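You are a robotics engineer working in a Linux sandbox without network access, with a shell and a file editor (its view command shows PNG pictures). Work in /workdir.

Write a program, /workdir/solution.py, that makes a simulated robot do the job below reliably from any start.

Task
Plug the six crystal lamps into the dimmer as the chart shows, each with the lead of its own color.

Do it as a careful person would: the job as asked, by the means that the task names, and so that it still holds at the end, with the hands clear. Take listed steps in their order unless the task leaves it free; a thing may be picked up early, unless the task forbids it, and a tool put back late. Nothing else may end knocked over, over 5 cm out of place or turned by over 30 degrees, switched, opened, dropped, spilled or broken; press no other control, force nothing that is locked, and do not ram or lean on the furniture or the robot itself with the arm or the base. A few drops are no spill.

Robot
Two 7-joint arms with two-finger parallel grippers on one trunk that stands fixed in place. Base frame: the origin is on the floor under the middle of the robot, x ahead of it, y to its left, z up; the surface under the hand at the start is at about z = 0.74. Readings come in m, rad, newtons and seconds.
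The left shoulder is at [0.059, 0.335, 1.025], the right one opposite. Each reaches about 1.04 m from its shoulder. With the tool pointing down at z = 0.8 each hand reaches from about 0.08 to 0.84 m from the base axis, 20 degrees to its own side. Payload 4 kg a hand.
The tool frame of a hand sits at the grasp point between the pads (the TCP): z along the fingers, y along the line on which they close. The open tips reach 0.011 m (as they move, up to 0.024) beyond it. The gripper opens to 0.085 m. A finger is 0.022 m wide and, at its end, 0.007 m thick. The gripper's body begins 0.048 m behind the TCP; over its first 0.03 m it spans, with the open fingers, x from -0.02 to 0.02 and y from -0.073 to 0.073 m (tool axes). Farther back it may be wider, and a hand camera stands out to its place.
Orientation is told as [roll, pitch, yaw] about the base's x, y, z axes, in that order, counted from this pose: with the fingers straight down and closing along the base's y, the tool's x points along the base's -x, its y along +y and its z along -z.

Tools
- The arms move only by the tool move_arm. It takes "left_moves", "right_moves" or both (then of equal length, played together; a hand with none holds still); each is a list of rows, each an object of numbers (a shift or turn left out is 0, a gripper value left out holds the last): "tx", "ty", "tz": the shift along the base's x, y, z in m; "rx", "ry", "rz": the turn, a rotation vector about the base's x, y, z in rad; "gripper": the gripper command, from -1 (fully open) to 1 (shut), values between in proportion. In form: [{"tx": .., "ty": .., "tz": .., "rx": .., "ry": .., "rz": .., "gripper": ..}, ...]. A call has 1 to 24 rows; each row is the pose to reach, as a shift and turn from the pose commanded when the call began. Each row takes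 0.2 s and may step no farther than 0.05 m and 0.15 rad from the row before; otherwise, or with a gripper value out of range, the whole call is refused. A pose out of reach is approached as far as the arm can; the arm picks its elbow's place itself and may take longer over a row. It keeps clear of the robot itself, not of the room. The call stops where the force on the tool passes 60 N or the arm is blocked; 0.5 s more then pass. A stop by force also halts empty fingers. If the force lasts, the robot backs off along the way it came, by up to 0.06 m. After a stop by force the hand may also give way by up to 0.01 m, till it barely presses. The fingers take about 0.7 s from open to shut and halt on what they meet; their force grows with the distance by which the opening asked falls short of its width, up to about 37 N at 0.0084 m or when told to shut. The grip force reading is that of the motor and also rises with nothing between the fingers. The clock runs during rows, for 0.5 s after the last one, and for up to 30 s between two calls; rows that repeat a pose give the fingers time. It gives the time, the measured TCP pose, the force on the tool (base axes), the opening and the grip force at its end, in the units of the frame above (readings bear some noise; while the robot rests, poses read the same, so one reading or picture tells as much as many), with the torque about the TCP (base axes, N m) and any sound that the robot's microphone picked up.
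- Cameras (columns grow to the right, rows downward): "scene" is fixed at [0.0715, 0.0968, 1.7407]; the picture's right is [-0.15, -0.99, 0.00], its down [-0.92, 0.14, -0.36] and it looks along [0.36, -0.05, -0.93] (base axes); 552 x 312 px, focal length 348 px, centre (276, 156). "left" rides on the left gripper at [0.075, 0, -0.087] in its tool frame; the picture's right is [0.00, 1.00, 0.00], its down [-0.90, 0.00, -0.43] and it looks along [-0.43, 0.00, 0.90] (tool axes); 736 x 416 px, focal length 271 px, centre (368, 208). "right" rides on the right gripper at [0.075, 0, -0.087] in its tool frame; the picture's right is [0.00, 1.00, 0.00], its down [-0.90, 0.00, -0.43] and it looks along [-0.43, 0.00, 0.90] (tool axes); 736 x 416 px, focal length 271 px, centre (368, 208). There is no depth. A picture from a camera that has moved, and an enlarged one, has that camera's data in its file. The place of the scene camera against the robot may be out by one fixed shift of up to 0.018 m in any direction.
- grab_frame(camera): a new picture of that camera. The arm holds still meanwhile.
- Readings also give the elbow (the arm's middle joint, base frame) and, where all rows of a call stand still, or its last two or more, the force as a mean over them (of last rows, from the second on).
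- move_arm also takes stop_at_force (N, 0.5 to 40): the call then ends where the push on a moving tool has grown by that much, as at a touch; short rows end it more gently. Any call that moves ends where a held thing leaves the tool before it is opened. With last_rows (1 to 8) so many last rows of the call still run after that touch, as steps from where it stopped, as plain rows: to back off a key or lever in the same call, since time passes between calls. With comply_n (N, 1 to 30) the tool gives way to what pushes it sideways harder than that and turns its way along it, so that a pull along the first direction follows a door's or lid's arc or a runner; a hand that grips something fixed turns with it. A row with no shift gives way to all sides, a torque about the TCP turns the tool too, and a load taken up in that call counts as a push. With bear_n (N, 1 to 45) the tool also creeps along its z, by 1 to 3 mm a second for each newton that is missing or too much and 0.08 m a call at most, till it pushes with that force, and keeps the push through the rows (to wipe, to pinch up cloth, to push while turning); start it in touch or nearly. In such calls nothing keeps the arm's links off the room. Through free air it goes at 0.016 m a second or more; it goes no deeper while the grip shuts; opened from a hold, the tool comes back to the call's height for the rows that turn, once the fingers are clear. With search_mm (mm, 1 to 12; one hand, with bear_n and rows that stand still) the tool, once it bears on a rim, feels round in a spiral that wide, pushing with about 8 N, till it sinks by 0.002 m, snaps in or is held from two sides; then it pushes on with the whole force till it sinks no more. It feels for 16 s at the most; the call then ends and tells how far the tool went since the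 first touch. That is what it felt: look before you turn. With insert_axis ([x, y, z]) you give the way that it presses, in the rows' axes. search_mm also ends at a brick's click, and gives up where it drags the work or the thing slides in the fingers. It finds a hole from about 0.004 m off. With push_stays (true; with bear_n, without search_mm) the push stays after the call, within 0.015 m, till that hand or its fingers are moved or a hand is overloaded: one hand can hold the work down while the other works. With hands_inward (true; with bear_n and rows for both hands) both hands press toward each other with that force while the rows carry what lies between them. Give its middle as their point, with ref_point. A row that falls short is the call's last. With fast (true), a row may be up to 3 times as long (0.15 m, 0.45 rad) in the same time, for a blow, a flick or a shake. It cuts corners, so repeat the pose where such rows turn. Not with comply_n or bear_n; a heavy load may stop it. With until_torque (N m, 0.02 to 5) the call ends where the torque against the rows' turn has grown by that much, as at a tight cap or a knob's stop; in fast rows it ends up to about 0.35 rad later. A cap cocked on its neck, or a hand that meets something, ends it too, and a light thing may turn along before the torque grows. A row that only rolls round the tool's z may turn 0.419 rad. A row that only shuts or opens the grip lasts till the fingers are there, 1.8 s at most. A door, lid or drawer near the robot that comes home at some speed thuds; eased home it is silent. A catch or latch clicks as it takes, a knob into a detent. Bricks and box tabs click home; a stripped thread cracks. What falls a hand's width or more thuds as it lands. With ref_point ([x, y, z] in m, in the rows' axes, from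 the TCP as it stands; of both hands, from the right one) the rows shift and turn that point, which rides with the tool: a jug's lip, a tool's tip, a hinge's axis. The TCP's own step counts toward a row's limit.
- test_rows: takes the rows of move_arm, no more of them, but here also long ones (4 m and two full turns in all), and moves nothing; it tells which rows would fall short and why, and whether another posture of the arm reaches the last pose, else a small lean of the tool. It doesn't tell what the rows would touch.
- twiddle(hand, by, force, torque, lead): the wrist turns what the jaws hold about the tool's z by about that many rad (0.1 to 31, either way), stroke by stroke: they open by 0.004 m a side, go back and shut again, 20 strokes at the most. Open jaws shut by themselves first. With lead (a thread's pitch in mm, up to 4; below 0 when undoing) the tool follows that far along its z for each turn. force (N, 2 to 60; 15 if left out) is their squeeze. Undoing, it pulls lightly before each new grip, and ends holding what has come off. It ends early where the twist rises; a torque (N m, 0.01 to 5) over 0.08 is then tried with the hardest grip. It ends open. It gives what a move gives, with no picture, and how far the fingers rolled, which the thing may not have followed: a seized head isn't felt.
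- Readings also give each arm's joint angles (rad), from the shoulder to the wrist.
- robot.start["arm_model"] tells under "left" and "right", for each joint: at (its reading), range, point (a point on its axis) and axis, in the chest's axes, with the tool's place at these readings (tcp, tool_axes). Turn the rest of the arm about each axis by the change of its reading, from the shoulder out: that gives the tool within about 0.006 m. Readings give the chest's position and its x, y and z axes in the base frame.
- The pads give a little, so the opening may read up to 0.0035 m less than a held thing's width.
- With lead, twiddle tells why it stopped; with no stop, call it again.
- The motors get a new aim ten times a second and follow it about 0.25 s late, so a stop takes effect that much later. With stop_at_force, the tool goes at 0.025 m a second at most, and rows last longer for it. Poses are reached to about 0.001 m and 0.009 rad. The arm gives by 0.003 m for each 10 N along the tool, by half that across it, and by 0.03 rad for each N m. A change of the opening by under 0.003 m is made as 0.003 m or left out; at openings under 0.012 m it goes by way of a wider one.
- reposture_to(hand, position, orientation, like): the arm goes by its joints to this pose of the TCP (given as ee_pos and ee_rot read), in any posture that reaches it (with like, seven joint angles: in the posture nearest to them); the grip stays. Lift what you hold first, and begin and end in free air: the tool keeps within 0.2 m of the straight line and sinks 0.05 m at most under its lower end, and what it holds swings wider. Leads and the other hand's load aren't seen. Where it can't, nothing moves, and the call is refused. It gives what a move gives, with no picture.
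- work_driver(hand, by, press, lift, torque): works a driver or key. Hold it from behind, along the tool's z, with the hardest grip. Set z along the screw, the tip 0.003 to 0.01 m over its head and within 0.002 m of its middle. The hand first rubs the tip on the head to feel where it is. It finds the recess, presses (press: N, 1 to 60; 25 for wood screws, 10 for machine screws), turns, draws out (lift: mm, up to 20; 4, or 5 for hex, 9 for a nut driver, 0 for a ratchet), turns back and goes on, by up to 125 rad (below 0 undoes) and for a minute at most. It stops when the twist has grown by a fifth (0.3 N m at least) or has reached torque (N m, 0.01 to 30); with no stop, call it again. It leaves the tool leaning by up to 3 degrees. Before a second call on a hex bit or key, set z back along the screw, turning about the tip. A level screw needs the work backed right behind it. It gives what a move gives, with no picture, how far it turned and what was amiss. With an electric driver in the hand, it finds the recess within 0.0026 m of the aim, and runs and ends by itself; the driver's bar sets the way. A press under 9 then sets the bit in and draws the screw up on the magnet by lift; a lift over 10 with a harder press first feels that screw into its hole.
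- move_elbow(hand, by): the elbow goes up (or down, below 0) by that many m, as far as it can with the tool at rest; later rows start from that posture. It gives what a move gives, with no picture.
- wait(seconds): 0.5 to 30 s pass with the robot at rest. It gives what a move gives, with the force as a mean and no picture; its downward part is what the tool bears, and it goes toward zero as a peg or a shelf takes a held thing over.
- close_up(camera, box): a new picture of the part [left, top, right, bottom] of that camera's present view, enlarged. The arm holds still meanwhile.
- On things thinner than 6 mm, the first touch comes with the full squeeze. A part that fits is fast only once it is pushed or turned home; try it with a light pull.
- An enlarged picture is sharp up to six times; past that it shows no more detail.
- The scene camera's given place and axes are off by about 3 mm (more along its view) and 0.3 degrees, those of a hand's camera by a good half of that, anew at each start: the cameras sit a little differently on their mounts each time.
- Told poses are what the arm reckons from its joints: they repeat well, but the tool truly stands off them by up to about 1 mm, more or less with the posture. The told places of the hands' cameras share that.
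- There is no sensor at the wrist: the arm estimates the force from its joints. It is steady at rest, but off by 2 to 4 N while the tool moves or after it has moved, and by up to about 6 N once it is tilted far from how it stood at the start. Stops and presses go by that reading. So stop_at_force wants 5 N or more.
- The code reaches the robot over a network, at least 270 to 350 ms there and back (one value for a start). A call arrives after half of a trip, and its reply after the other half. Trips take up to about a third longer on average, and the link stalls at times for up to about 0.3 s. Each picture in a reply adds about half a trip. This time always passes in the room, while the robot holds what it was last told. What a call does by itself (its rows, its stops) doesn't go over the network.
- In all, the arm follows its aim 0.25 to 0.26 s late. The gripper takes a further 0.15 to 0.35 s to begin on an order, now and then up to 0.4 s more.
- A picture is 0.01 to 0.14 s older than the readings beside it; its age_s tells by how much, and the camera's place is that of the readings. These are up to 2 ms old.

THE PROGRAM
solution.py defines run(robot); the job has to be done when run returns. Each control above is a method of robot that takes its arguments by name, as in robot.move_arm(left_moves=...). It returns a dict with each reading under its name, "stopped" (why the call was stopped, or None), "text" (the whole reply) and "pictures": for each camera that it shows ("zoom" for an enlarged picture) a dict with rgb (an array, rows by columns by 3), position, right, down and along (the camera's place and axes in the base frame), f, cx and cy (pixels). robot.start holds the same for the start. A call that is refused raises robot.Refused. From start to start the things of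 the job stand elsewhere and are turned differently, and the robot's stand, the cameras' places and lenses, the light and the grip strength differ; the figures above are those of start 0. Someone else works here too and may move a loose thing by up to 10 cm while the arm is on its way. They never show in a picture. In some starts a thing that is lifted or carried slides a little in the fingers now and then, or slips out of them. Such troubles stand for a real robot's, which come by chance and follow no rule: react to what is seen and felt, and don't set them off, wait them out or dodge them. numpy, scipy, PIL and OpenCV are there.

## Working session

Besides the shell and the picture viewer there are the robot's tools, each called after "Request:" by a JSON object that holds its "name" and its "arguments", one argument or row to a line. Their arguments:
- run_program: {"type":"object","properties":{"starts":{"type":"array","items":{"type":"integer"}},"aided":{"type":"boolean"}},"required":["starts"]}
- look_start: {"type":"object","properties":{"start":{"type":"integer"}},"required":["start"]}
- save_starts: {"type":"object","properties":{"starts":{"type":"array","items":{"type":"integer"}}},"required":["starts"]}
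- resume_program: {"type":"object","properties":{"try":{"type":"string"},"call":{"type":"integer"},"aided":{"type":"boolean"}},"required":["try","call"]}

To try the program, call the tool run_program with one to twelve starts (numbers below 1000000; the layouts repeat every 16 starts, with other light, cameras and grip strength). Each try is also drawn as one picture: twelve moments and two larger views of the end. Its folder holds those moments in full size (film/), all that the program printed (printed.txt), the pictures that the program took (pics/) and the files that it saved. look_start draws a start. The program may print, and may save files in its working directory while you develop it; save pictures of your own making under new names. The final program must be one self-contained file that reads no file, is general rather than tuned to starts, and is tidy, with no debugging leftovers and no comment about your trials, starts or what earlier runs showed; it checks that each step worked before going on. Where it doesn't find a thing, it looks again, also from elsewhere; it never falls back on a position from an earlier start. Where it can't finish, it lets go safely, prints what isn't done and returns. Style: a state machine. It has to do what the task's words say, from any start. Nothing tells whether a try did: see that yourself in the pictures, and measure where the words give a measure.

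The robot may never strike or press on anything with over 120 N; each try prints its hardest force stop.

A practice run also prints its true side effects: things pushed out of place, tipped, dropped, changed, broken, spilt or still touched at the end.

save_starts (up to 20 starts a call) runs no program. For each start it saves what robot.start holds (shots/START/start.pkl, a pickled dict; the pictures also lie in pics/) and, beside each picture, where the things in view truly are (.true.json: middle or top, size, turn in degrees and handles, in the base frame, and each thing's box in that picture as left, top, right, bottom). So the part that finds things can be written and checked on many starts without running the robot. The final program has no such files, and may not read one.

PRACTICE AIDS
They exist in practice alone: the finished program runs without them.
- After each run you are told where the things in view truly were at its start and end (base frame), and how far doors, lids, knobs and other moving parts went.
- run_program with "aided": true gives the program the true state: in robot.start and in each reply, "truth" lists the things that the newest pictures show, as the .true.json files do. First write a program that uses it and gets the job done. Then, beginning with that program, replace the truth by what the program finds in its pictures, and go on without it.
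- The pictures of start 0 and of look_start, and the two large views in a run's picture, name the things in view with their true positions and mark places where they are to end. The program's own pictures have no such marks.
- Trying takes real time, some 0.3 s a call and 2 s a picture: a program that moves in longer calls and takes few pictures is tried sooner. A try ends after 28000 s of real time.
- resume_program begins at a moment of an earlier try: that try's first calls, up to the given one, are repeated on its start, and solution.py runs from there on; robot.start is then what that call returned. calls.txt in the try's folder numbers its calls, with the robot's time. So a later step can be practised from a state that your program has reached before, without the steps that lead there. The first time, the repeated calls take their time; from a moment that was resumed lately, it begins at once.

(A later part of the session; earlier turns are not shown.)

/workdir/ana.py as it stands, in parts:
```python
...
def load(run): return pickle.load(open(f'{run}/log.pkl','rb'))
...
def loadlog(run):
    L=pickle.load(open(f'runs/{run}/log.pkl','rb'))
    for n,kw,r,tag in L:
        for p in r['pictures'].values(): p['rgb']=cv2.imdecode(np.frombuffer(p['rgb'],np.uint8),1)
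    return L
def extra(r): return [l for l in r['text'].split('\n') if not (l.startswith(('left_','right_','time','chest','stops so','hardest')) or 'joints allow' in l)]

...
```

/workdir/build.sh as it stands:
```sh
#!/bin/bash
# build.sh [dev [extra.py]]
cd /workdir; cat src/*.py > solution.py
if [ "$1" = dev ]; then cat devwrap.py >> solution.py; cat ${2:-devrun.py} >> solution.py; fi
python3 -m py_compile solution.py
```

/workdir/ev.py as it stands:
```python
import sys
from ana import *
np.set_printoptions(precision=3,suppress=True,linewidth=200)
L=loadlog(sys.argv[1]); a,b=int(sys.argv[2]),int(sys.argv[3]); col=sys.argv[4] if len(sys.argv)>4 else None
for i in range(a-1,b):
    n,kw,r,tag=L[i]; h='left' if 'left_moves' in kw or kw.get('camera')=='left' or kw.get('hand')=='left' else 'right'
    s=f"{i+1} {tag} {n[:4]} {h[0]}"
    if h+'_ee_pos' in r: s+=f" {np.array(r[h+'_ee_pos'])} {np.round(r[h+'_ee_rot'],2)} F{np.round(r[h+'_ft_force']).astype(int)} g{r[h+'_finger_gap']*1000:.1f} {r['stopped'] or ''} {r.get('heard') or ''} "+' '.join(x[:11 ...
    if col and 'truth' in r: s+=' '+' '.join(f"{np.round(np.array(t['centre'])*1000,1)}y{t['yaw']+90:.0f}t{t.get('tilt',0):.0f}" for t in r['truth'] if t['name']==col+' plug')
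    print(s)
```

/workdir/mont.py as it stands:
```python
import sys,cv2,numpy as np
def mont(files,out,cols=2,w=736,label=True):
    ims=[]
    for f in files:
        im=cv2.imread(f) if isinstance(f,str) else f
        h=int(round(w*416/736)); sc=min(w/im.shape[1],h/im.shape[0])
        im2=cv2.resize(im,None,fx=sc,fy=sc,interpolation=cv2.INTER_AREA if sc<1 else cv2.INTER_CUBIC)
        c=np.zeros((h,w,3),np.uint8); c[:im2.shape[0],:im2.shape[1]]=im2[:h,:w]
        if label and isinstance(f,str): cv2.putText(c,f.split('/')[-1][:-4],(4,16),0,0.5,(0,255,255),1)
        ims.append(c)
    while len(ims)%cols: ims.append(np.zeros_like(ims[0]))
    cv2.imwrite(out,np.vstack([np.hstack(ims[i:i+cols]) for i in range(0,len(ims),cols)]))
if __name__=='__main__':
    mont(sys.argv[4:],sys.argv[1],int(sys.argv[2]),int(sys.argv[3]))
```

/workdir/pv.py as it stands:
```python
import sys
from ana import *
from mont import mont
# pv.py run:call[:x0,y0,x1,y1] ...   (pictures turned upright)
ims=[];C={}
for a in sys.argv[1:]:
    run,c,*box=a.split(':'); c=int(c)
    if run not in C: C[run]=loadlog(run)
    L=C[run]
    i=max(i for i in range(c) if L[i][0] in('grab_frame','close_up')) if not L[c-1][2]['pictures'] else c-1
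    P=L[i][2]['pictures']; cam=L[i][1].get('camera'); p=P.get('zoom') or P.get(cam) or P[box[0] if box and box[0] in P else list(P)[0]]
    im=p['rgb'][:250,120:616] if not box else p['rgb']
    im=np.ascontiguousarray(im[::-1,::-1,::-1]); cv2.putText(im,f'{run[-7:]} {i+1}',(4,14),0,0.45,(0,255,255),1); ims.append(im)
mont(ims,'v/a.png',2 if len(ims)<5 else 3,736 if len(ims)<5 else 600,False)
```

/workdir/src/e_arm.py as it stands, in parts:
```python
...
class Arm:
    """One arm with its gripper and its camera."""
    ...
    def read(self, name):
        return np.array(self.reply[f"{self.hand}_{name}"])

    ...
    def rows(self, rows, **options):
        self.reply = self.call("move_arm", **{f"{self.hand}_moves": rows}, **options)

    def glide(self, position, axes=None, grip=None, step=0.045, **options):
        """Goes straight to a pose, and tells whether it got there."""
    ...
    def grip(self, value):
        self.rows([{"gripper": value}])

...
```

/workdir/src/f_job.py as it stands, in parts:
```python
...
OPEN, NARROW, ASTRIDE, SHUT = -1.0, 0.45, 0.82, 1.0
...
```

```bash
cd /workdir; python3 tr.py 020_start102 | cut -c1-260 | head -50; python3 tr.py 020_start101 | cut -c1-260
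```

```text
== runs/020_start102 calls 436 t 792 done 7 F 0.5478 mid -0.058
88 white-p R (-0.131,-0.051) y0.0 m0.07 ap1 y0.1 m0.08 TOW@96
167 white-p R (-0.153,-0.142) y1.4 m0.07 ap0 y1.4 m0.07 LOST ERR[approach@174: the right arm can't reach [ 0.39 -0.15  0.9 ]] RECOVER@174
176 pink-l R (-0.072,0.003) y-0.5 m0.07 ap0 y-0.5 m0.07 LOST ERR[approach@182: the right arm can't reach [ 0.48 -0.    0.9 ]] RECOVER@182
184 white-p R (-0.153,-0.143) y1.4 m0.08 ap0 y1.4 m0.08 LOST ERR[approach@190: the right arm can't reach [ 0.39 -0.15  0.9 ]] RECOVER@190
212 pink-l R (-0.072,0.003) y-0.5 m0.07 ap0 y-0.5 m0.07 LOST ERR[approach@219: the right arm can't reach [ 0.48 -0.    0.9 ]] RECOVER@219
221 white-p R (-0.153,-0.143) y1.4 m0.07 ap0 y1.4 m0.07 LOST ERR[approach@227: the right arm can't reach [ 0.39 -0.15  0.9 ]] RECOVER@227
229 pink-l R (-0.072,0.002) y-0.5 m0.07 ap0 y-0.5 m0.07 LOST ERR[approach@235: the right arm can't reach [ 0.48 -0.    0.9 ]] RECOVER@235
237 white-p R (-0.153,-0.143) y1.4 m0.07 ap0 y1.4 m0.07 LOST ERR[approach@243: the right arm can't reach [ 0.39 -0.15  0.9 ]] RECOVER@243
245 pink-l R (-0.073,0.002) y-0.5 m0.08 ap0 y-0.5 m0.08 LOST ERR[approach@251: the right arm can't reach [ 0.48 -0.    0.9 ]] RECOVER@251
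253 white-p R (-0.153,-0.143) y1.4 m0.07 ap0 y1.4 m0.07 LOST ERR[approach@259: the right arm can't reach [ 0.39 -0.15  0.9 ]] RECOVER@259
261 pink-l R (-0.073,0.003) y-0.5 m0.08 ap0 y-0.5 m0.08 LOST ERR[approach@267: the right arm can't reach [0.48 0.   0.9 ]] RECOVER@267
269 white-p R (-0.153,-0.143) y1.4 m0.08 ap0 y1.4 m0.08 LOST ERR[approach@275: the right arm can't reach [ 0.39 -0.15  0.9 ]] RECOVER@275
277 pink-l R (-0.074,0.002) y-0.5 m0.07 ap0 y-0.5 m0.07 LOST ERR[approach@283: the right arm can't reach [ 0.48 -0.    0.9 ]] RECOVER@283
285 white-p R (-0.153,-0.143) y1.4 m0.07 ap0 y1.4 m0.07 LOST ERR[approach@291: the right arm can't reach [ 0.39 -0.15  0.9 ]] RECOVER@291
293 pink-l R (-0.073,0.002) y-0.5 m0.08 ap0 y-0.5 m0.08 LOST ERR[approach@299: the right arm can't reach [ 0.48 -0.    0.9 ]] RECOVER@299
301 white-p R (-0.153,-0.143) y1.4 m0.09 ap0 y1.4 m0.09 LOST ERR[approach@307: the right arm can't reach [ 0.39 -0.15  0.9 ]] RECOVER@307
309 pink-l R (-0.072,0.002) y-0.5 m0.07 ap0 y-0.5 m0.07 LOST ERR[approach@315: the right arm can't reach [ 0.48 -0.    0.9 ]] RECOVER@315
338 purple-l L (-0.079,0.009) y-0.5 m0.23 ap1 y-0.5 m0.23 LOST
346 purple-l L (-0.077,0.008) y-0.5 m0.21 ap1 y-0.5 m0.21 LOST
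354 purple-l L (-0.079,0.009) y-0.5 m0.23 ap1 y-0.5 m0.23 LOST
362 purple-l L (-0.075,0.007) y-0.5 m0.21 ap1 y-0.5 m0.21 LOST
370 purple-l L (-0.079,0.009) y-0.5 m0.21 ap1 y-0.5 m0.21 LOST
378 white-p R (-0.153,-0.143) y1.4 m0.08 ap0 y1.4 m0.08 LOST ERR[approach@385: the right arm can't reach [ 0.39 -0.15  0.9 ]] RECOVER@385
387 pink-l R (-0.074,0.003) y-0.5 m0.06 ap0 y-0.5 m0.06 LOST ERR[approach@393: the right arm can't reach [0.48 0.   0.9 ]] RECOVER@393
395 white-p R (-0.153,-0.143) y1.4 m0.07 ap0 y1.4 m0.07 LOST ERR[approach@401: the right arm can't reach [ 0.39 -0.15  0.9 ]] RECOVER@401
403 pink-l R (-0.074,0.003) y-0.5 m0.05 ap0 y-0.5 m0.05 LOST ERR[approach@409: the right arm can't reach [0.48 0.   0.9 ]] RECOVER@409
411 purple-l L (-0.077,0.007) y-0.5 m0.23 ap1 y-0.5 m0.23 LOST
418 purple-l L (-0.079,0.008) y-0.5 m0.22 ap1 y-0.5 m0.22 LOST
426 white-p R (-0.153,-0.143) y1.4 m0.08 ap0 y1.4 m0.08 LOST ERR[approach@433: the right arm can't reach [ 0.39 -0.15  0.9 ]] RECOVER@433
== runs/020_start101 calls 797 t 1451 done 12 F 0.5475 mid -0.010
105 pink-p L (-0.101,0.105) y0.3 m0.07 ap1 y0.3 m0.09 TOW@113
183 pink-p L (-0.106,0.099) y0.7 m0.15 ap1 y0.6 m0.20 TOW@191
195 pink-p L (-0.106,0.099) y0.7 m0.14 ap1 y0.6 m0.21 TOW@203
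210 pink-p L (-0.129,0.093) y1.0 m0.06 ap1 y1.1 m0.05 g@218 STOP TOW@222
272 purple-p L (-0.150,0.087) y1.7 m0.13 ap2 y1.6 m0.20 TOW@284
291 purple-p L (-0.144,0.030) y1.6 m0.11 ap2 y1.6 m0.08 TOW@303
330 green-p R (-0.023,-0.088) y0.1 m0.13 ap1 y0.0 m0.18 TOW@338
345 purple-p L (-0.138,0.088) y0.3 m0.07 ap1 y0.3 m0.09 g@353 STOP TOW@357
364 green-p R (-0.051,-0.090) y-0.2 m0.10 ap1 y-0.3 m0.10 g@372 12.7 ERR[grasp@376: the right arm was stopped] RECOVER@376
378 green-p R (-0.048,-0.090) y-0.3 m0.09 ap1 y-0.3 m0.10 TOW@386
415 purple-p L (-0.157,0.131) y0.5 m0.07 ap1 y0.5 m0.09 g@423 STOP TOW@427
434 purple-p L (-0.162,0.136) y0.6 m0.06 ap1 y0.6 m0.08 g@442 STOP TOW@446
453 purple-p L (-0.165,0.136) y0.6 m0.06 ap1 y0.6 m0.07 g@461 STOP TOW@465
472 pink-p L (-0.162,0.111) y-0.4 m0.06 ap1 y-0.4 m0.05 TOW@480
487 pink-p L (-0.155,0.153) y0.2 m0.08 ap1 y0.2 m0.13 g@495 STOP TOW@499
503 pink-p L (-0.154,0.152) y0.2 m0.08 ap1 y0.2 m0.12 g@511 STOP TOW@515
519 pink-p L (-0.155,0.151) y0.2 m0.08 ap1 y0.2 m0.12 g@527 STOP TOW@531
535 pink-p L (-0.154,0.151) y0.2 m0.08 ap1 y0.2 m0.10 g@543 STOP TOW@547
551 pink-p L (-0.154,0.151) y0.2 m0.08 ap1 y0.2 m0.10 g@559 STOP TOW@563
567 pink-p L (-0.154,0.151) y0.2 m0.08 ap1 y0.2 m0.09 g@575 STOP TOW@579
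583 pink-p L (-0.154,0.150) y0.1 m0.07 ap1 y0.2 m0.09 g@591 STOP TOW@595
599 pink-p L (-0.153,0.150) y0.1 m0.08 ap1 y0.2 m0.08 g@607 STOP TOW@611
615 pink-p L (-0.153,0.150) y0.1 m0.08 ap1 y0.2 m0.12 g@623 STOP TOW@627
631 purple-p L (-0.171,0.128) y-0.7 m0.07 ap1 y-0.6 m0.07 TOW@639
check@689  firm: -0.3 -0.2 -0.3 -0.4 -0.4 -0.1 -0.4 -0.3 -0.5 -0.3 -0.2 0.1
```

```bash
cd /workdir && python3 - <<'E'
from ana import *
np.set_printoptions(precision=2,suppress=True,linewidth=220)
L=loadlog('020_start102')
for i in list(range(140,184)):
    n,kw,r,t=L[i]
    if 'right_moves' in kw or kw.get('hand')=='right':
        print(i+1,t,n[:4],np.array(r['right_ee_pos']),np.array(r['right_ee_rot']),np.array(r['right_joint angles']),np.array(r['right_elbow']),[x[:150] for x in extra(r) if 'reach' in x or 'short' in x][:1])
S=pickle.load(open('shots/6/start.pkl','rb')); print(np.array(S['arm_model']['right']['range']).T); print(np.array(S['arm_model']['left']['range']).T)
print(L[0][2]['right_joint angles'])
E
```

```text
141 insert move [ 0.51 -0.32  0.8 ] [ 0.01 -0.1  -0.01] [ 0.78  1.05  1.33  1.96 -1.25  1.13 -2.07] [ 0.33 -0.08  1.23] []
142 insert move [ 0.52 -0.33  0.79] [-0.   -0.1   0.01] [ 0.78  1.06  1.33  1.95 -1.25  1.13 -2.07] [ 0.33 -0.08  1.23] []
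143 insert move [ 0.52 -0.32  0.79] [-0.01 -0.09  0.  ] [ 0.76  1.07  1.32  1.91 -1.23  1.15 -2.11] [ 0.34 -0.08  1.22] []
144 insert move [ 0.53 -0.32  0.79] [ 0.   -0.07 -0.  ] [ 0.74  1.07  1.31  1.86 -1.2   1.17 -2.15] [ 0.34 -0.08  1.22] []
145 insert move [ 0.53 -0.32  0.79] [ 0.   -0.07 -0.  ] [ 0.74  1.07  1.31  1.86 -1.2   1.17 -2.15] [ 0.34 -0.08  1.22] []
146 insert move [ 0.53 -0.32  0.83] [ 0.   -0.07  0.  ] [ 0.76  1.01  1.35  1.84 -1.12  1.21 -2.19] [ 0.33 -0.09  1.24] []
148 look move [ 0.53 -0.32  0.88] [ 0.   -0.07  0.  ] [ 0.79  0.94  1.44  1.78 -1.02  1.3  -2.25] [ 0.31 -0.09  1.27] []
149 look move [ 0.47 -0.3   1.04] [-0.    0.19 -0.  ] [ 0.82  0.78  1.55  1.43 -0.66  1.81 -2.49] [ 0.27 -0.12  1.32] []
151 approach move [ 0.38 -0.18  0.9 ] [-0.   -0.09 -0.09] [ 1.48  0.93  1.76  2.13 -0.97  1.3  -2.56] [0.11 0.01 1.27] []
152 approach move [ 0.38 -0.18  0.9 ] [ 0.   -0.1  -0.19] [ 1.49  0.96  1.8   2.14 -0.99  1.32 -2.65] [0.1  0.02 1.26] []
153 approach move [ 0.38 -0.18  0.84] [ 0.   -0.1  -0.18] [ 1.42  1.03  1.64  2.21 -1.15  1.23 -2.55] [0.13 0.03 1.23] []
155 grasp move [ 0.37 -0.18  0.79] [-0.   -0.1  -0.19] [ 1.41  1.13  1.54  2.29 -1.32  1.18 -2.48] [0.13 0.05 1.2 ] []
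156 grasp move [ 0.37 -0.18  0.77] [-0.   -0.1  -0.19] [ 1.38  1.17  1.49  2.3  -1.38  1.17 -2.45] [0.14 0.05 1.18] []
157 grasp move [ 0.37 -0.18  0.77] [-0.   -0.1  -0.19] [ 1.38  1.17  1.49  2.3  -1.38  1.17 -2.45] [0.14 0.05 1.18] []
158 grasp move [ 0.37 -0.18  0.8 ] [-0.   -0.1  -0.19] [ 1.41  1.1   1.55  2.28 -1.27  1.18 -2.5 ] [0.13 0.04 1.21] []
159 carry move [ 0.37 -0.18  0.83] [-0.   -0.1  -0.19] [ 1.45  1.04  1.65  2.25 -1.16  1.22 -2.56] [0.12 0.03 1.23] []
160 carry move [ 0.46 -0.43  0.83] [-0.01 -0.1  -0.  ] [ 0.6   0.96  1.44  2.06 -1.17  1.17 -1.78] [ 0.35 -0.14  1.26] []
161 carry move [ 0.51 -0.42  0.81] [ 0.   -0.1   0.01] [ 0.55  1.04  1.37  1.93 -1.22  1.2  -1.85] [ 0.38 -0.15  1.23] []
162 insert move [ 0.51 -0.43  0.79] [ 0.01 -0.09 -0.  ] [ 0.53  1.07  1.33  1.92 -1.25  1.18 -1.85] [ 0.39 -0.15  1.22] []
163 insert move [ 0.51 -0.42  0.8 ] [-0.01 -0.1  -0.  ] [ 0.54  1.07  1.34  1.92 -1.25  1.18 -1.86] [ 0.39 -0.15  1.22] []
164 insert move [ 0.52 -0.43  0.79] [ 0.   -0.1   0.01] [ 0.53  1.08  1.33  1.91 -1.26  1.18 -1.85] [ 0.39 -0.15  1.22] []
165 insert move [ 0.53 -0.42  0.79] [ 0.   -0.09  0.  ] [ 0.52  1.09  1.32  1.85 -1.24  1.19 -1.91] [ 0.39 -0.15  1.22] []
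166 insert move [ 0.53 -0.42  0.8 ] [-0.  -0.1  0. ] [ 0.52  1.08  1.32  1.86 -1.24  1.18 -1.9 ] [ 0.39 -0.15  1.22] []
167 insert move [ 0.53 -0.42  0.83] [-0.  -0.1  0. ] [ 0.54  1.02  1.37  1.84 -1.17  1.22 -1.95] [ 0.38 -0.15  1.24] []
169 look move [ 0.53 -0.42  0.88] [-0.  -0.1  0. ] [ 0.57  0.95  1.45  1.78 -1.07  1.31 -2.01] [ 0.36 -0.15  1.26] []
170 look move [ 0.47 -0.3   1.04] [0.   0.2  0.01] [ 0.82  0.8   1.59  1.43 -0.69  1.84 -2.45] [ 0.28 -0.11  1.31] []
172 approach move [ 0.4  -0.16  0.91] [-0.01 -0.07 -0.8 ] [ 1.24  1.47  2.23  1.97 -1.17  2.05 -3.06] [0.21 0.06 1.06] ['right hand out of reach, approached as far as the arm can: row 7 (row 7: joint 6, 7 at its end (1 is at the shoulder); short by 0.022 m and 0.087 rad)']
173 approach move [ 0.4  -0.16  0.91] [-0.01 -0.07 -0.81] [ 1.24  1.47  2.23  1.97 -1.17  2.05 -3.06] [0.21 0.06 1.06] ['right hand out of reach, approached as far as the arm can: row 1 (row 1: joint 6, 7 at its end (1 is at the shoulder); short by 0.021 m and 0.087 rad)']
174 approach move [ 0.4  -0.16  0.91] [-0.01 -0.07 -0.81] [ 1.24  1.47  2.23  1.97 -1.17  2.05 -3.06] [0.21 0.06 1.06] ['right hand out of reach, approached as far as the arm can: row 1 (row 1: joint 6, 7 at its end (1 is at the shoulder); short by 0.021 m and 0.087 rad)']
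175 recover move [ 0.4  -0.16  0.91] [-0.01 -0.07 -0.81] [ 1.24  1.47  2.23  1.97 -1.17  2.05 -3.06] [0.21 0.06 1.06] []
176 recover move [ 0.4  -0.17  0.95] [-0.01 -0.07 -0.8 ] [ 1.24  1.4   2.27  1.92 -1.11  2.06 -3.06] [0.21 0.06 1.09] []
178 look move [ 0.47 -0.3   1.04] [-0.    0.21 -0.01] [ 0.82  0.81  1.6   1.42 -0.69  1.86 -2.47] [ 0.28 -0.11  1.31] []
180 approach move [ 0.48 -0.02  0.91] [-0.01 -0.08 -0.23] [ 1.27  1.49  2.13  1.53 -1.49  2.05 -3.06] [0.2  0.07 1.06] ['right hand out of reach, approached as far as the arm can: row 8 (row 8: joint 6, 7 at its end (1 is at the shoulder); short by 0.022 m and 0.035 rad)']
181 approach move [ 0.48 -0.02  0.91] [-0.01 -0.08 -0.22] [ 1.28  1.49  2.13  1.53 -1.5   2.05 -3.06] [0.2  0.07 1.05] ['right hand out of reach, approached as far as the arm can: row 1 (row 1: joint 6, 7 at its end (1 is at the shoulder); short by 0.021 m and 0.017 rad)']
182 approach move [ 0.48 -0.02  0.91] [-0.01 -0.08 -0.22] [ 1.28  1.49  2.13  1.53 -1.5   2.05 -3.06] [0.19 0.07 1.05] ['right hand out of reach, approached as far as the arm can: row 1 (row 1: joint 6, 7 at its end (1 is at the shoulder); short by 0.02 m and 0.035 rad)']
183 recover move [ 0.48 -0.02  0.91] [-0.01 -0.08 -0.22] [ 1.28  1.49  2.13  1.53 -1.5   2.05 -3.06] [0.19 0.07 1.06] []
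184 recover move [ 0.48 -0.02  0.94] [-0.01 -0.08 -0.21] [ 1.28  1.4   2.13  1.48 -1.43  2.05 -3.06] [0.19 0.06 1.09] []
[[-3.05 -2.2  -3.05  0.03 -3.05 -2.04 -3.05]
 [ 3.05  2.2   3.05  2.53  3.05  2.04  3.05]]
[[-3.05 -2.2  -3.05  0.03 -3.05 -2.04 -3.05]
 [ 3.05  2.2   3.05  2.53  3.05  2.04  3.05]]
[0.45, 0.571, 0.897, 1.367, -0.443, 1.41, -2.704]
```

```bash
cd /workdir && python3 pv.py 020_start102:346:x 020_start101:495 020_start101:575 020_start101:423 020_start101:442 020_start101:639; python3 ev.py 020_start101 495 502 pink | cut -c1-250; python3 ev.py 020_start101 575 582 pink | cut -c1-250
```

```text
495 approach grab l [391. 150. 749.]y13t86 [ 533. -174.  770.]y-3t90
496 grasp move l [0.385 0.148 0.789] [ 0.   -0.1   0.24] F[1 1 0] g23.7    [391. 150. 749.]y13t86 [ 533. -174.  770.]y-3t90
497 grasp move l [0.386 0.147 0.777] [-0.   -0.1   0.25] F[0 1 1] g23.7 stopped in row 1 (left hand): the force on the tool changed by as much as was asked; the commanded pose now lies on the row's line, as far along as the tool got   [391. 149. 749.
498 grasp move l [0.386 0.147 0.777] [-0.   -0.1   0.25] F[0 1 1] g23.7    [391. 149. 749.]y12t86 [ 533. -174.  770.]y-3t90
499 grasp move l [0.385 0.148 0.812] [-0.   -0.1   0.25] F[ 1  0 -1] g23.7    [391. 149. 749.]y12t86 [ 533. -174.  770.]y-3t90
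500 tow move l [0.356 0.131 0.786] [ 0.   -0.1   0.95] F[ 1  1 -1] g23.7    [391. 149. 749.]y12t86 [ 533. -174.  770.]y-3t90
501 tow move l [0.356 0.132 0.777] [ 0.   -0.1   0.94] F[-1  0  0] g23.7 stopped in row 1 (left hand): the force on the tool changed by as much as was asked; the commanded pose now lies on the row's line, as far along as the tool got   [391. 148. 749
502 tow move l [0.356 0.132 0.777] [ 0.   -0.1   0.94] F[0 0 0] g23.7    [391. 148. 749.]y11t86 [ 533. -174.  770.]y-3t90
575 approach grab l [392. 148. 748.]y10t86 [ 533. -174.  770.]y-3t90
576 grasp move l [0.387 0.147 0.788] [ 0.   -0.1   0.18] F[1 1 1] g23.7    [392. 148. 748.]y10t86 [ 533. -174.  770.]y-3t90
577 grasp move l [0.387 0.146 0.778] [-0.   -0.1   0.18] F[0 1 3] g23.7 stopped in row 1 (left hand): the force on the tool changed by as much as was asked; the commanded pose now lies on the row's line, as far along as the tool got   [392. 148. 748.
578 grasp move l [0.387 0.146 0.778] [-0.   -0.1   0.18] F[1 1 2] g23.7    [392. 148. 748.]y10t86 [ 533. -174.  770.]y-3t90
579 grasp move l [0.386 0.146 0.813] [-0.   -0.1   0.18] F[ 2  0 -1] g23.7    [392. 148. 748.]y10t86 [ 533. -174.  770.]y-3t90
580 tow move l [0.356 0.132 0.784] [ 0.   -0.1   0.86] F[0 1 0] g23.7    [392. 148. 748.]y10t86 [ 533. -174.  770.]y-3t90
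581 tow move l [0.355 0.132 0.777] [ 0.   -0.1   0.86] F[0 0 1] g23.7 stopped in row 1 (left hand): the force on the tool changed by as much as was asked; the commanded pose now lies on the row's line, as far along as the tool got   [392. 148. 748.]y
582 tow move l [0.356 0.132 0.777] [ 0.   -0.1   0.86] F[0 1 1] g23.7    [392. 148. 748.]y11t86 [ 533. -174.  770.]y-3t90
```

View /workdir/v/a.png

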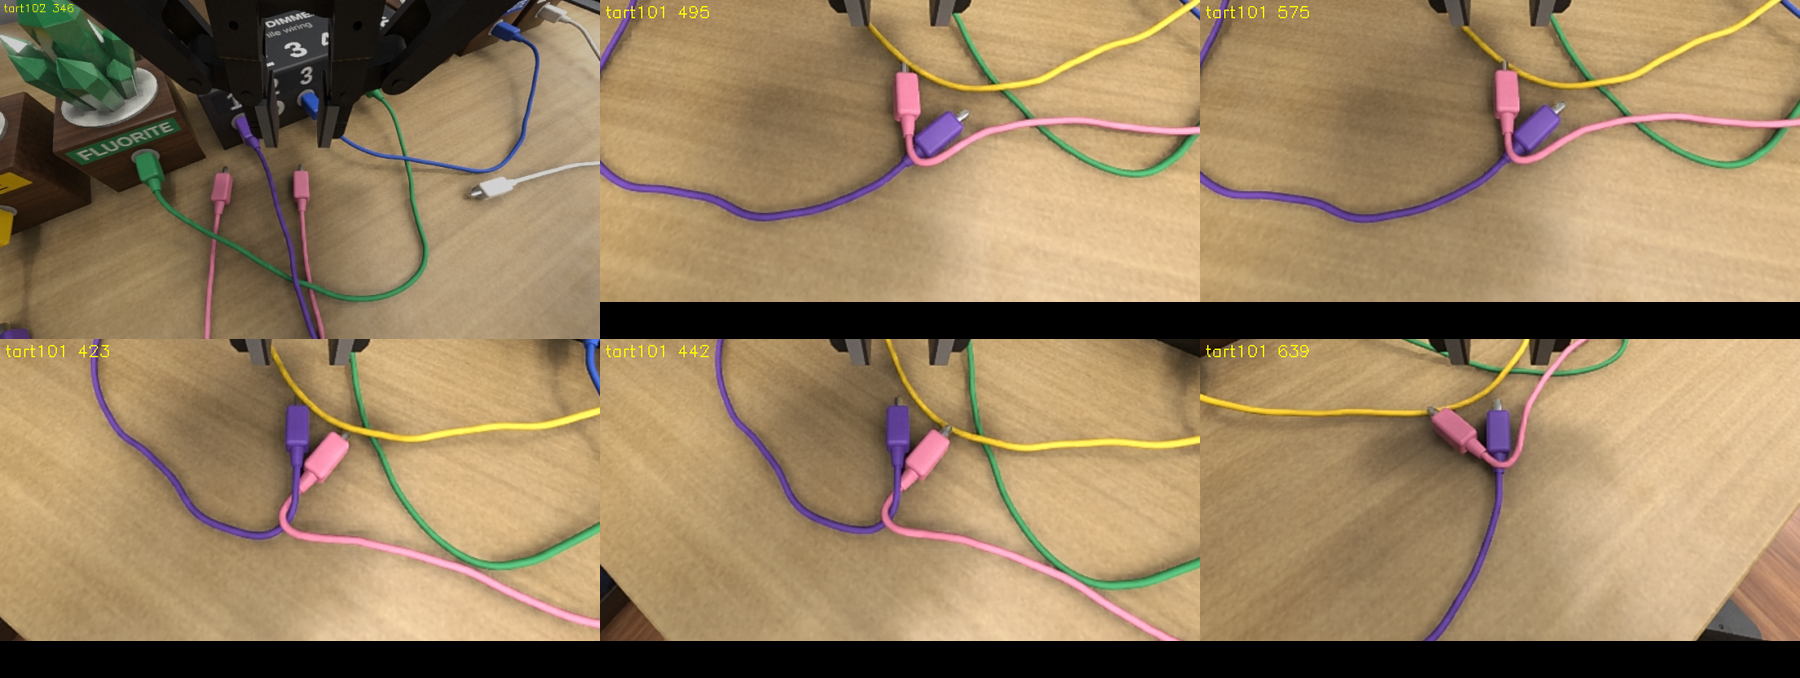

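```bash
cd /workdir && python3 pv.py 020_start101:113 020_start101:191 020_start101:218 020_start101:284 020_start101:303 020_start101:353 020_start101:461 020_start101:480 020_start102:339:x; cp v/a.png v/b.png; python3 tr.py -v 020_start101 | cut -c1-70 | head -24; python3 - <<'E'
import pickle,glob,numpy as np
np.set_printoptions(precision=1,suppress=True,linewidth=220)
for h in('left','right'):
    J=[np.array(pickle.load(open(f'shots/{s}/start.pkl','rb'))[h+'_joint angles']) for s in range(36)]
    for r in sorted(glob.glob('runs/020_*')): J.append(np.array(pickle.load(open(r+'/log.pkl','rb'))[0][2][h+'_joint angles']))
    J=np.array(J); from collections import Counter
    print(h,Counter(tuple(np.sign(j[[1,2,4,5,6]]).astype(int).tolist()) for j in J))
    for key in set(tuple(np.sign(j[[1,2,4,5,6]])) for j in J):
        K=np.array([j for j in J if tuple(np.sign(j[[1,2,4,5,6]]))==key]); print('  ',len(K),K.min(0),K.max(0))
E
```

```text
== runs/020_start101 calls 797 t 1451 done 12 F 0.5475 mid -0.010
 find_row:6 measure_row:28 read_plan:6
40 white-p R (-0.099,-0.131) y0.4 m0.05 ap1 y0.4 m0.07 g@48 12.7 inser
62 pink-l R (-0.128,-0.009) y-0.3 m0.06 ap1 y-0.3 m0.08 g@70 13.3 inse
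84 green-l L (-0.045,0.020) y-0.1 m0.10 ap1 y-0.1 m0.05 g@92 12.7 inse
105 pink-p L (-0.101,0.105) y0.3 m0.07 ap1 y0.3 m0.09 TOW@113
120 blue-p R (-0.128,-0.284) y0.5 m0.06 ap1 y0.5 m0.05 g@128 13.3 inse
141 blue-l R (-0.099,-0.292) y-1.2 m0.06 ap1 y-1.2 m0.05 g@149 13.3 in
162 white-l R (-0.069,-0.191) y0.1 m0.07 ap1 y0.1 m0.06 g@170 12.7 ins
183 pink-p L (-0.106,0.099) y0.7 m0.15 ap1 y0.6 m0.20 TOW@191
195 pink-p L (-0.106,0.099) y0.7 m0.14 ap1 y0.6 m0.21 TOW@203
210 pink-p L (-0.129,0.093) y1.0 m0.06 ap1 y1.1 m0.05 g@218 STOP TOW@2
229 yellow-p L (-0.040,0.274) y0.0 m0.08 ap1 y0.0 m0.07 g@237 12.7 ins
251 yellow-l L (-0.069,0.271) y1.0 m0.08 ap1 y1.0 m0.04 g@259 13.3 ins
272 purple-p L (-0.150,0.087) y1.7 m0.13 ap2 y1.6 m0.20 TOW@284
291 purple-p L (-0.144,0.030) y1.6 m0.11 ap2 y1.6 m0.08 TOW@303
307 purple-l L (-0.158,0.099) y1.2 m0.09 ap1 y1.2 m0.05 g@315 12.7 ins
330 green-p R (-0.023,-0.088) y0.1 m0.13 ap1 y0.0 m0.18 TOW@338
345 purple-p L (-0.138,0.088) y0.3 m0.07 ap1 y0.3 m0.09 g@353 STOP TOW
364 green-p R (-0.051,-0.090) y-0.2 m0.10 ap1 y-0.3 m0.10 g@372 12.7 E
378 green-p R (-0.048,-0.090) y-0.3 m0.09 ap1 y-0.3 m0.10 TOW@386
393 green-p R (-0.066,-0.068) y-0.4 m0.11 ap1 y-0.4 m0.05 g@401 12.7 i
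415 purple-p L (-0.157,0.131) y0.5 m0.07 ap1 y0.5 m0.09 g@423 STOP TOW
434 purple-p L (-0.162,0.136) y0.6 m0.06 ap1 y0.6 m0.08 g@442 STOP TOW
left Counter({(1, -1, 1, 1, 1): 48})
   48 [-0.8  0.2 -1.5  1.2  0.1  0.4  1.7] [ 0.4  0.7 -0.2  2.3  1.   1.6  2.8]
right Counter({(1, -1, 1, 1, 1): 47, (1, 1, -1, 1, -1): 1})
   47 [-0.9  0.3 -1.6  1.2  0.2  1.3  2.3] [ 0.2  0.7 -0.5  1.6  0.7  1.6  2.6]
   1 [ 0.5  0.6  0.9  1.4 -0.4  1.4 -2.7] [ 0.5  0.6  0.9  1.4 -0.4  1.4 -2.7]
```

View /workdir/v/b.png

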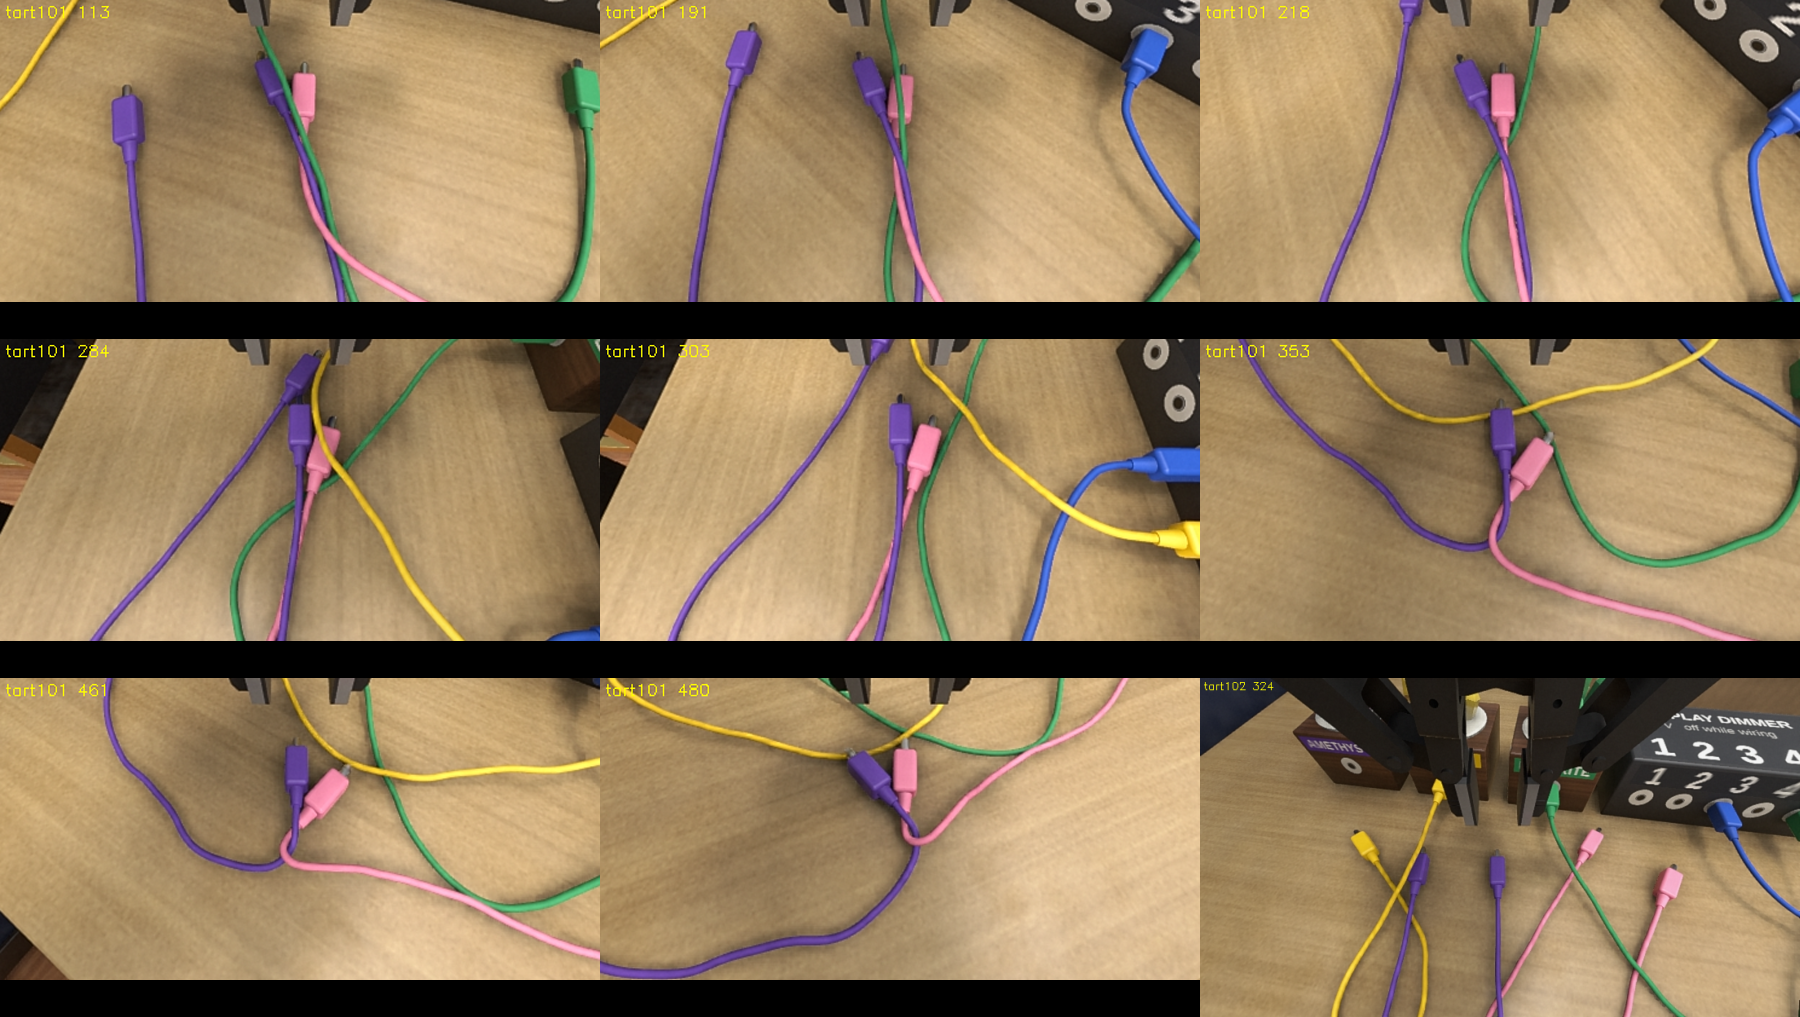

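Request:
{"name": "save_starts", "arguments": {
  "starts": [200,201,202,203,204,205,206,207,208,209,210,211,212,213,214,215,216,217,218,219]
}}

```text
shots/200: start.pkl, pics/000_scene.true.json, pics/000_right.true.json, pics/000_left.true.json
shots/201: start.pkl, pics/000_scene.true.json, pics/000_right.true.json, pics/000_left.true.json
shots/202: start.pkl, pics/000_scene.true.json, pics/000_right.true.json, pics/000_left.true.json
shots/203: start.pkl, pics/000_scene.true.json, pics/000_right.true.json, pics/000_left.true.json
shots/204: start.pkl, pics/000_scene.true.json, pics/000_right.true.json, pics/000_left.true.json
shots/205: start.pkl, pics/000_scene.true.json, pics/000_right.true.json, pics/000_left.true.json
shots/206: start.pkl, pics/000_scene.true.json, pics/000_right.true.json, pics/000_left.true.json
shots/207: start.pkl, pics/000_scene.true.json, pics/000_right.true.json, pics/000_left.true.json
shots/208: start.pkl, pics/000_scene.true.json, pics/000_right.true.json, pics/000_left.true.json
shots/209: start.pkl, pics/000_scene.true.json, pics/000_right.true.json, pics/000_left.true.json
shots/210: start.pkl, pics/000_scene.true.json, pics/000_right.true.json, pics/000_left.true.json
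shots/211: start.pkl, pics/000_scene.true.json, pics/000_right.true.json, pics/000_left.true.json
shots/212: start.pkl, pics/000_scene.true.json, pics/000_right.true.json, pics/000_left.true.json
shots/213: start.pkl, pics/000_scene.true.json, pics/000_right.true.json, pics/000_left.true.json
shots/214: start.pkl, pics/000_scene.true.json, pics/000_right.true.json, pics/000_left.true.json
shots/215: start.pkl, pics/000_scene.true.json, pics/000_right.true.json, pics/000_left.true.json
shots/216: start.pkl, pics/000_scene.true.json, pics/000_right.true.json, pics/000_left.true.json
shots/217: start.pkl, pics/000_scene.true.json, pics/000_right.true.json, pics/000_left.true.json
shots/218: start.pkl, pics/000_scene.true.json, pics/000_right.true.json, pics/000_left.true.json
shots/219: start.pkl, pics/000_scene.true.json, pics/000_right.true.json, pics/000_left.true.json
```

```bash
cd /workdir
cat exp.py | head -30; python3 - <<'E'
import pickle,glob,numpy as np
np.set_printoptions(precision=2,suppress=True,linewidth=220)
R={'left':[],'right':[]}; A={'left':[],'right':[]}
for r in sorted(glob.glob('runs/019_*')+glob.glob('runs/020_*')):
    if r.endswith('102'): continue
    L=pickle.load(open(r+'/log.pkl','rb'))
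    for n,kw,q,t in L[8:]:
        for h in R:
            if h+'_moves' in kw:
                A[h].append([*q[h+'_joint angles'],q[h+'_elbow'][1]])
                if abs(q[h+'_ee_pos'][2]-1.04)<0.006: R[h].append(A[h][-1])
for h in R:
    for n,D in(('rest',R),('all',A)):
        K=np.array(D[h]); print(h,n,len(K),'\n',np.percentile(K,[0,1,50,99,100],axis=0))
E
```

```text
def run(robot):
    np.set_printoptions(precision=1,suppress=True,linewidth=200)
    S=[]; arm=Arm(robot,'left',S); R=orientation(-0.15); off=R.T@np.array([0.0322,-0.0003,-0.0229])
    arm.rows([{}])
    def truth():
        r=robot.close_up(camera='left',box=[268,180,468,293]); t=[t for t in r['truth'] if t['name']=='purple plug' and t['centre'][2]>0.755][0]
        return (t['centre']-arm.position)*1000,t['tilt']
    for y,dp,dz in [(.0725,-0.03,0.5),(.0725,-0.03,1.5),(.0725,-0.06,0.5),(.0725,0,1),(.0395,-0.03,1),(.0395,0,1),(.0065,-0.03,1),(.155,-0.03,1),(.255,-0.03,1),(.255,0,1),(.0725,0,0)]:
        R=orientation(-0.15+dp); tip=np.array([0.545,y,0.77+dz/1000]); S.clear()
        arm.move(tip-R@off-0.006*X,R); arm.move(tip-R@off,R,tolerance=0.0004); P0=arm.position; out=[]
        for i in range(11):
            arm.rows([{'tx':0.0025},{'tx':0.0025}]); out.append('%.1f:%.0f'%((arm.position[0]-P0[0])*1000-2,-arm.read('ft_force')[0]))
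            if 'snap' in S or arm.read('ft_force')[0]<-22: break
        ok='snap' in S
        arm.rows([{'tx':-0.0025*(i+1)/13*(len(out)+5)} for i in range(13)])
        print(y,dp,dz,' '.join(out),ok,truth())
left rest 290 
 [[ 0.34  0.41  0.55  1.4   2.57 -1.75  0.13  0.12]
 [ 0.35  0.42  0.57  1.4   2.59 -1.73  0.14  0.13]
 [ 0.58  0.47  0.82  1.42  2.85 -1.59  0.26  0.23]
 [ 0.96  0.67  1.54  1.6   2.94 -1.57  0.62  0.27]
 [ 0.97  0.69  1.56  1.6   2.95 -1.56  0.73  0.27]]
left all 4231 
 [[ 0.16  0.07 -0.18  1.23  1.77 -1.75 -1.72 -0.08]
 [ 0.23  0.33  0.12  1.36  1.91 -1.66 -1.36 -0.04]
 [ 0.99  0.76  0.86  1.85  2.43 -0.83  0.15  0.1 ]
 [ 1.63  1.07  1.55  2.38  2.89 -0.16  1.24  0.28]
 [ 2.14  1.32  2.02  2.47  3.08  0.02  1.99  0.31]]
right rest 241 
 [[-0.9   0.4  -1.5   1.35  0.08  1.52  2.37 -0.52]
 [-0.72  0.41 -1.4   1.36  0.09  1.52  2.44 -0.51]
 [-0.51  0.55 -0.96  1.38  0.36  1.6   2.71 -0.44]
 [-0.15  0.77 -0.32  1.55  0.62  1.75  3.07 -0.36]
 [-0.12  0.83 -0.28  1.55  0.69  1.79  3.07 -0.36]]
right all 3672 
 [[-1.27  0.09 -1.58  1.11  0.08  0.02  0.59 -0.58]
 [-0.8   0.3  -1.23  1.33  0.14  0.36  0.81 -0.56]
 [ 0.01  0.75 -0.71  1.82  0.74  0.81  2.06 -0.33]
 [ 0.71  1.02 -0.03  2.27  1.26  1.66  2.92 -0.16]
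 [ 1.14  1.07  0.29  2.41  2.05  1.79  3.07 -0.11]]
```

```bash
cd /workdir && python3 - <<'E'
import pickle,glob,numpy as np
np.set_printoptions(precision=2,suppress=True,linewidth=220)
S={int(f.split('/')[1]):pickle.load(open(f,'rb')) for f in glob.glob('shots/*/start.pkl')}
for h in('left','right'):
    P=np.array([[*s[h+'_ee_pos'],*s[h+'_ee_rot']] for s in S.values()]); print(h,P.min(0),P.max(0))
    for k,s in sorted(S.items()):
        j=np.array(s[h+'_joint angles'])
        if j[2]>-0.3 or j[5]<1.1 or j[6]<2 or j[4]<0: print(' ',k,j,np.array(s[h+'_ee_pos']),np.array(s[h+'_ee_rot']))
print(np.ptp([s['chest position'] for s in S.values()],axis=0))
E
```

```text
left [ 0.41  0.07  1.01 -0.   -0.   -0.01] [0.52 0.34 1.11 0.01 0.   0.  ]
right [ 0.4  -0.4   1.01 -0.   -0.   -0.  ] [ 0.55 -0.1   1.11  0.01  0.    0.  ]
  209 [ 0.49  0.68  1.2   1.36 -0.63  1.51 -2.48] [ 0.55 -0.4   1.02] [ 0. -0.  0.]
[0. 0. 0.]
```

```bash
cd /workdir && cat > exp.py <<'E'
def run(robot):
    np.set_printoptions(precision=1,suppress=True,linewidth=200)
    S=[]; arm=Arm(robot,'left',S); arm.rows([{}])
    def truth(tag):
        r=robot.close_up(camera='left',box=[168,60,568,286]); p=arm.position
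        print(tag,'z%.1f'%(p[2]*1000),'F',arm.read('ft_force'),'g%.1f'%(arm.gap*1000),[(t['name'][:3],((t['centre']-p)*1000).round(1).tolist(),round(t['yaw']+90),round(t['tilt'])) for t in r['truth'] if 'plug' in t['name'] and np.linalg.norm(t['centre']-p)<0.075])
    truth('blocked'); top=arm.position; axes=arm.axes
    arm.rows([{'tz':-0.003}]); truth('pressed')
    arm.rows([{'tz':-0.001,'gripper':0.2},{'tz':-0.002,'gripper':0.0},{'tz':-0.002},{'tz':-0.002},{'tz':-0.002}]); truth('spread')
    arm.glide(top+0.01*Z,axes); arm.grip(NARROW); truth('up')
    arm.glide(np.append(top[:2],0.769),axes,stop_at_force=12); truth('down')
    arm.grip(SHUT); truth('shut')
E
./build.sh dev exp.py
```

```text
(no output)
```

Request:
{"name": "resume_program", "arguments": {
  "try": "019_start0",
  "call": 112,
  "aided": true
}}

```text
start 0: the program ran to its end; ended at 229 s after 13 calls; force stops 0; side effects: purple lead b is still touched; picture: runs/022_start0/film.png
truly, at the start (base frame, m): yellow lead middle [0.375, 0.312, 0.743]; yellow plug middle [0.468, 0.383, 0.746], turned -69.0 degrees; yellow plug middle [0.492, 0.32, 0.746], turned -69.0 degrees; purple lead middle [0.259, 0.116, 0.741]; purple plug middle [0.377, 0.117, 0.747], turned -106.0 degrees; purple plug middle [0.358, 0.052, 0.746], turned -106.0 degrees; pink lead middle [0.365, 0.099, 0.743]; pink plug middle [0.483, 0.097, 0.746], turned -107.0 degrees; pink plug middle [0.462, 0.032, 0.746], turned -108.0 degrees; green lead middle [0.37, -0.08, 0.743]; green plug middle [0.474, -0.135, 0.746], turned -101.0 degrees; green plug middle [0.488, -0.068, 0.746], turned -101.0 degrees; white lead middle [0.273, -0.199, 0.742]; white plug middle [0.39, -0.203, 0.746],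 turned -75.0 degrees; white plug middle [0.373, -0.138, 0.746], turned -75.0 degrees; blue lead middle [0.377, -0.352, 0.743]
truly, at the end (base frame, m): yellow lead middle [0.449, 0.114, 0.755]; yellow plug middle [0.534, 0.255, 0.771], turned -90.0 degrees; yellow plug middle [0.534, -0.026, 0.77], turned -91.0 degrees; purple lead middle [0.303, 0.044, 0.743]; purple plug middle [0.409, 0.002, 0.747], turned -128.0 degrees; purple plug middle [0.394, -0.021, 0.747], turned -108.0 degrees; pink lead middle [0.419, -0.054, 0.752]; pink plug middle [0.482, 0.097, 0.746], turned -59.0 degrees; pink plug middle [0.534, -0.175, 0.77], turned -90.0 degrees; green lead middle [0.37, -0.08, 0.743]; green plug middle [0.474, -0.135, 0.746], turned -101.0 degrees; green plug middle [0.488, -0.068, 0.746], turned -101.0 degrees; white lead middle [0.273, -0.199, 0.742]; white plug middle [0.39, -0.203, 0.746], turned -75.0 degrees; white plug middle [0.373, -0.138, 0.746], turned -75.0 degrees; blue lead middle [0.377, -0.352, 0.743]
blocked z776.4 F [ 1.3  0.1 -1.4] g24.1 [('pur', [16.5, 17.9, -29.4], -39, 90), ('pur', [6.5, -2.1, -30.4], -19, 90)]
pressed z776.1 F [-0.2  0.8  4.2] g24.1 [('pur', [16.8, 18.3, -29.1], -39, 90), ('pur', [6.8, -1.7, -30.1], -19, 90)]
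spread z773.3 F [ 0.6 -1.   2.3] g43.7 [('pur', [18.0, 22.1, -25.3], -38, 90), ('pur', [6.0, -1.9, -27.3], -18, 90)]
up z784.2 F [ 0.7  0.5 -1.2] g22.7 [('pur', [20.8, 23.0, -37.2], -38, 87), ('pur', [6.8, -2.0, -38.2], -18, 90)]
down z770.2 F [1.2 1.3 1.7] g22.7 [('pur', [21.1, 22.7, -23.2], -38, 90), ('pur', [6.1, -2.3, -24.2], -18, 90)]
shut z769.8 F [1.6 1.5 1.4] g12.9 [('pur', [22.7, 20.4, -22.8], -38, 88), ('pur', [7.7, -2.6, -22.8], -18, 90)]
```

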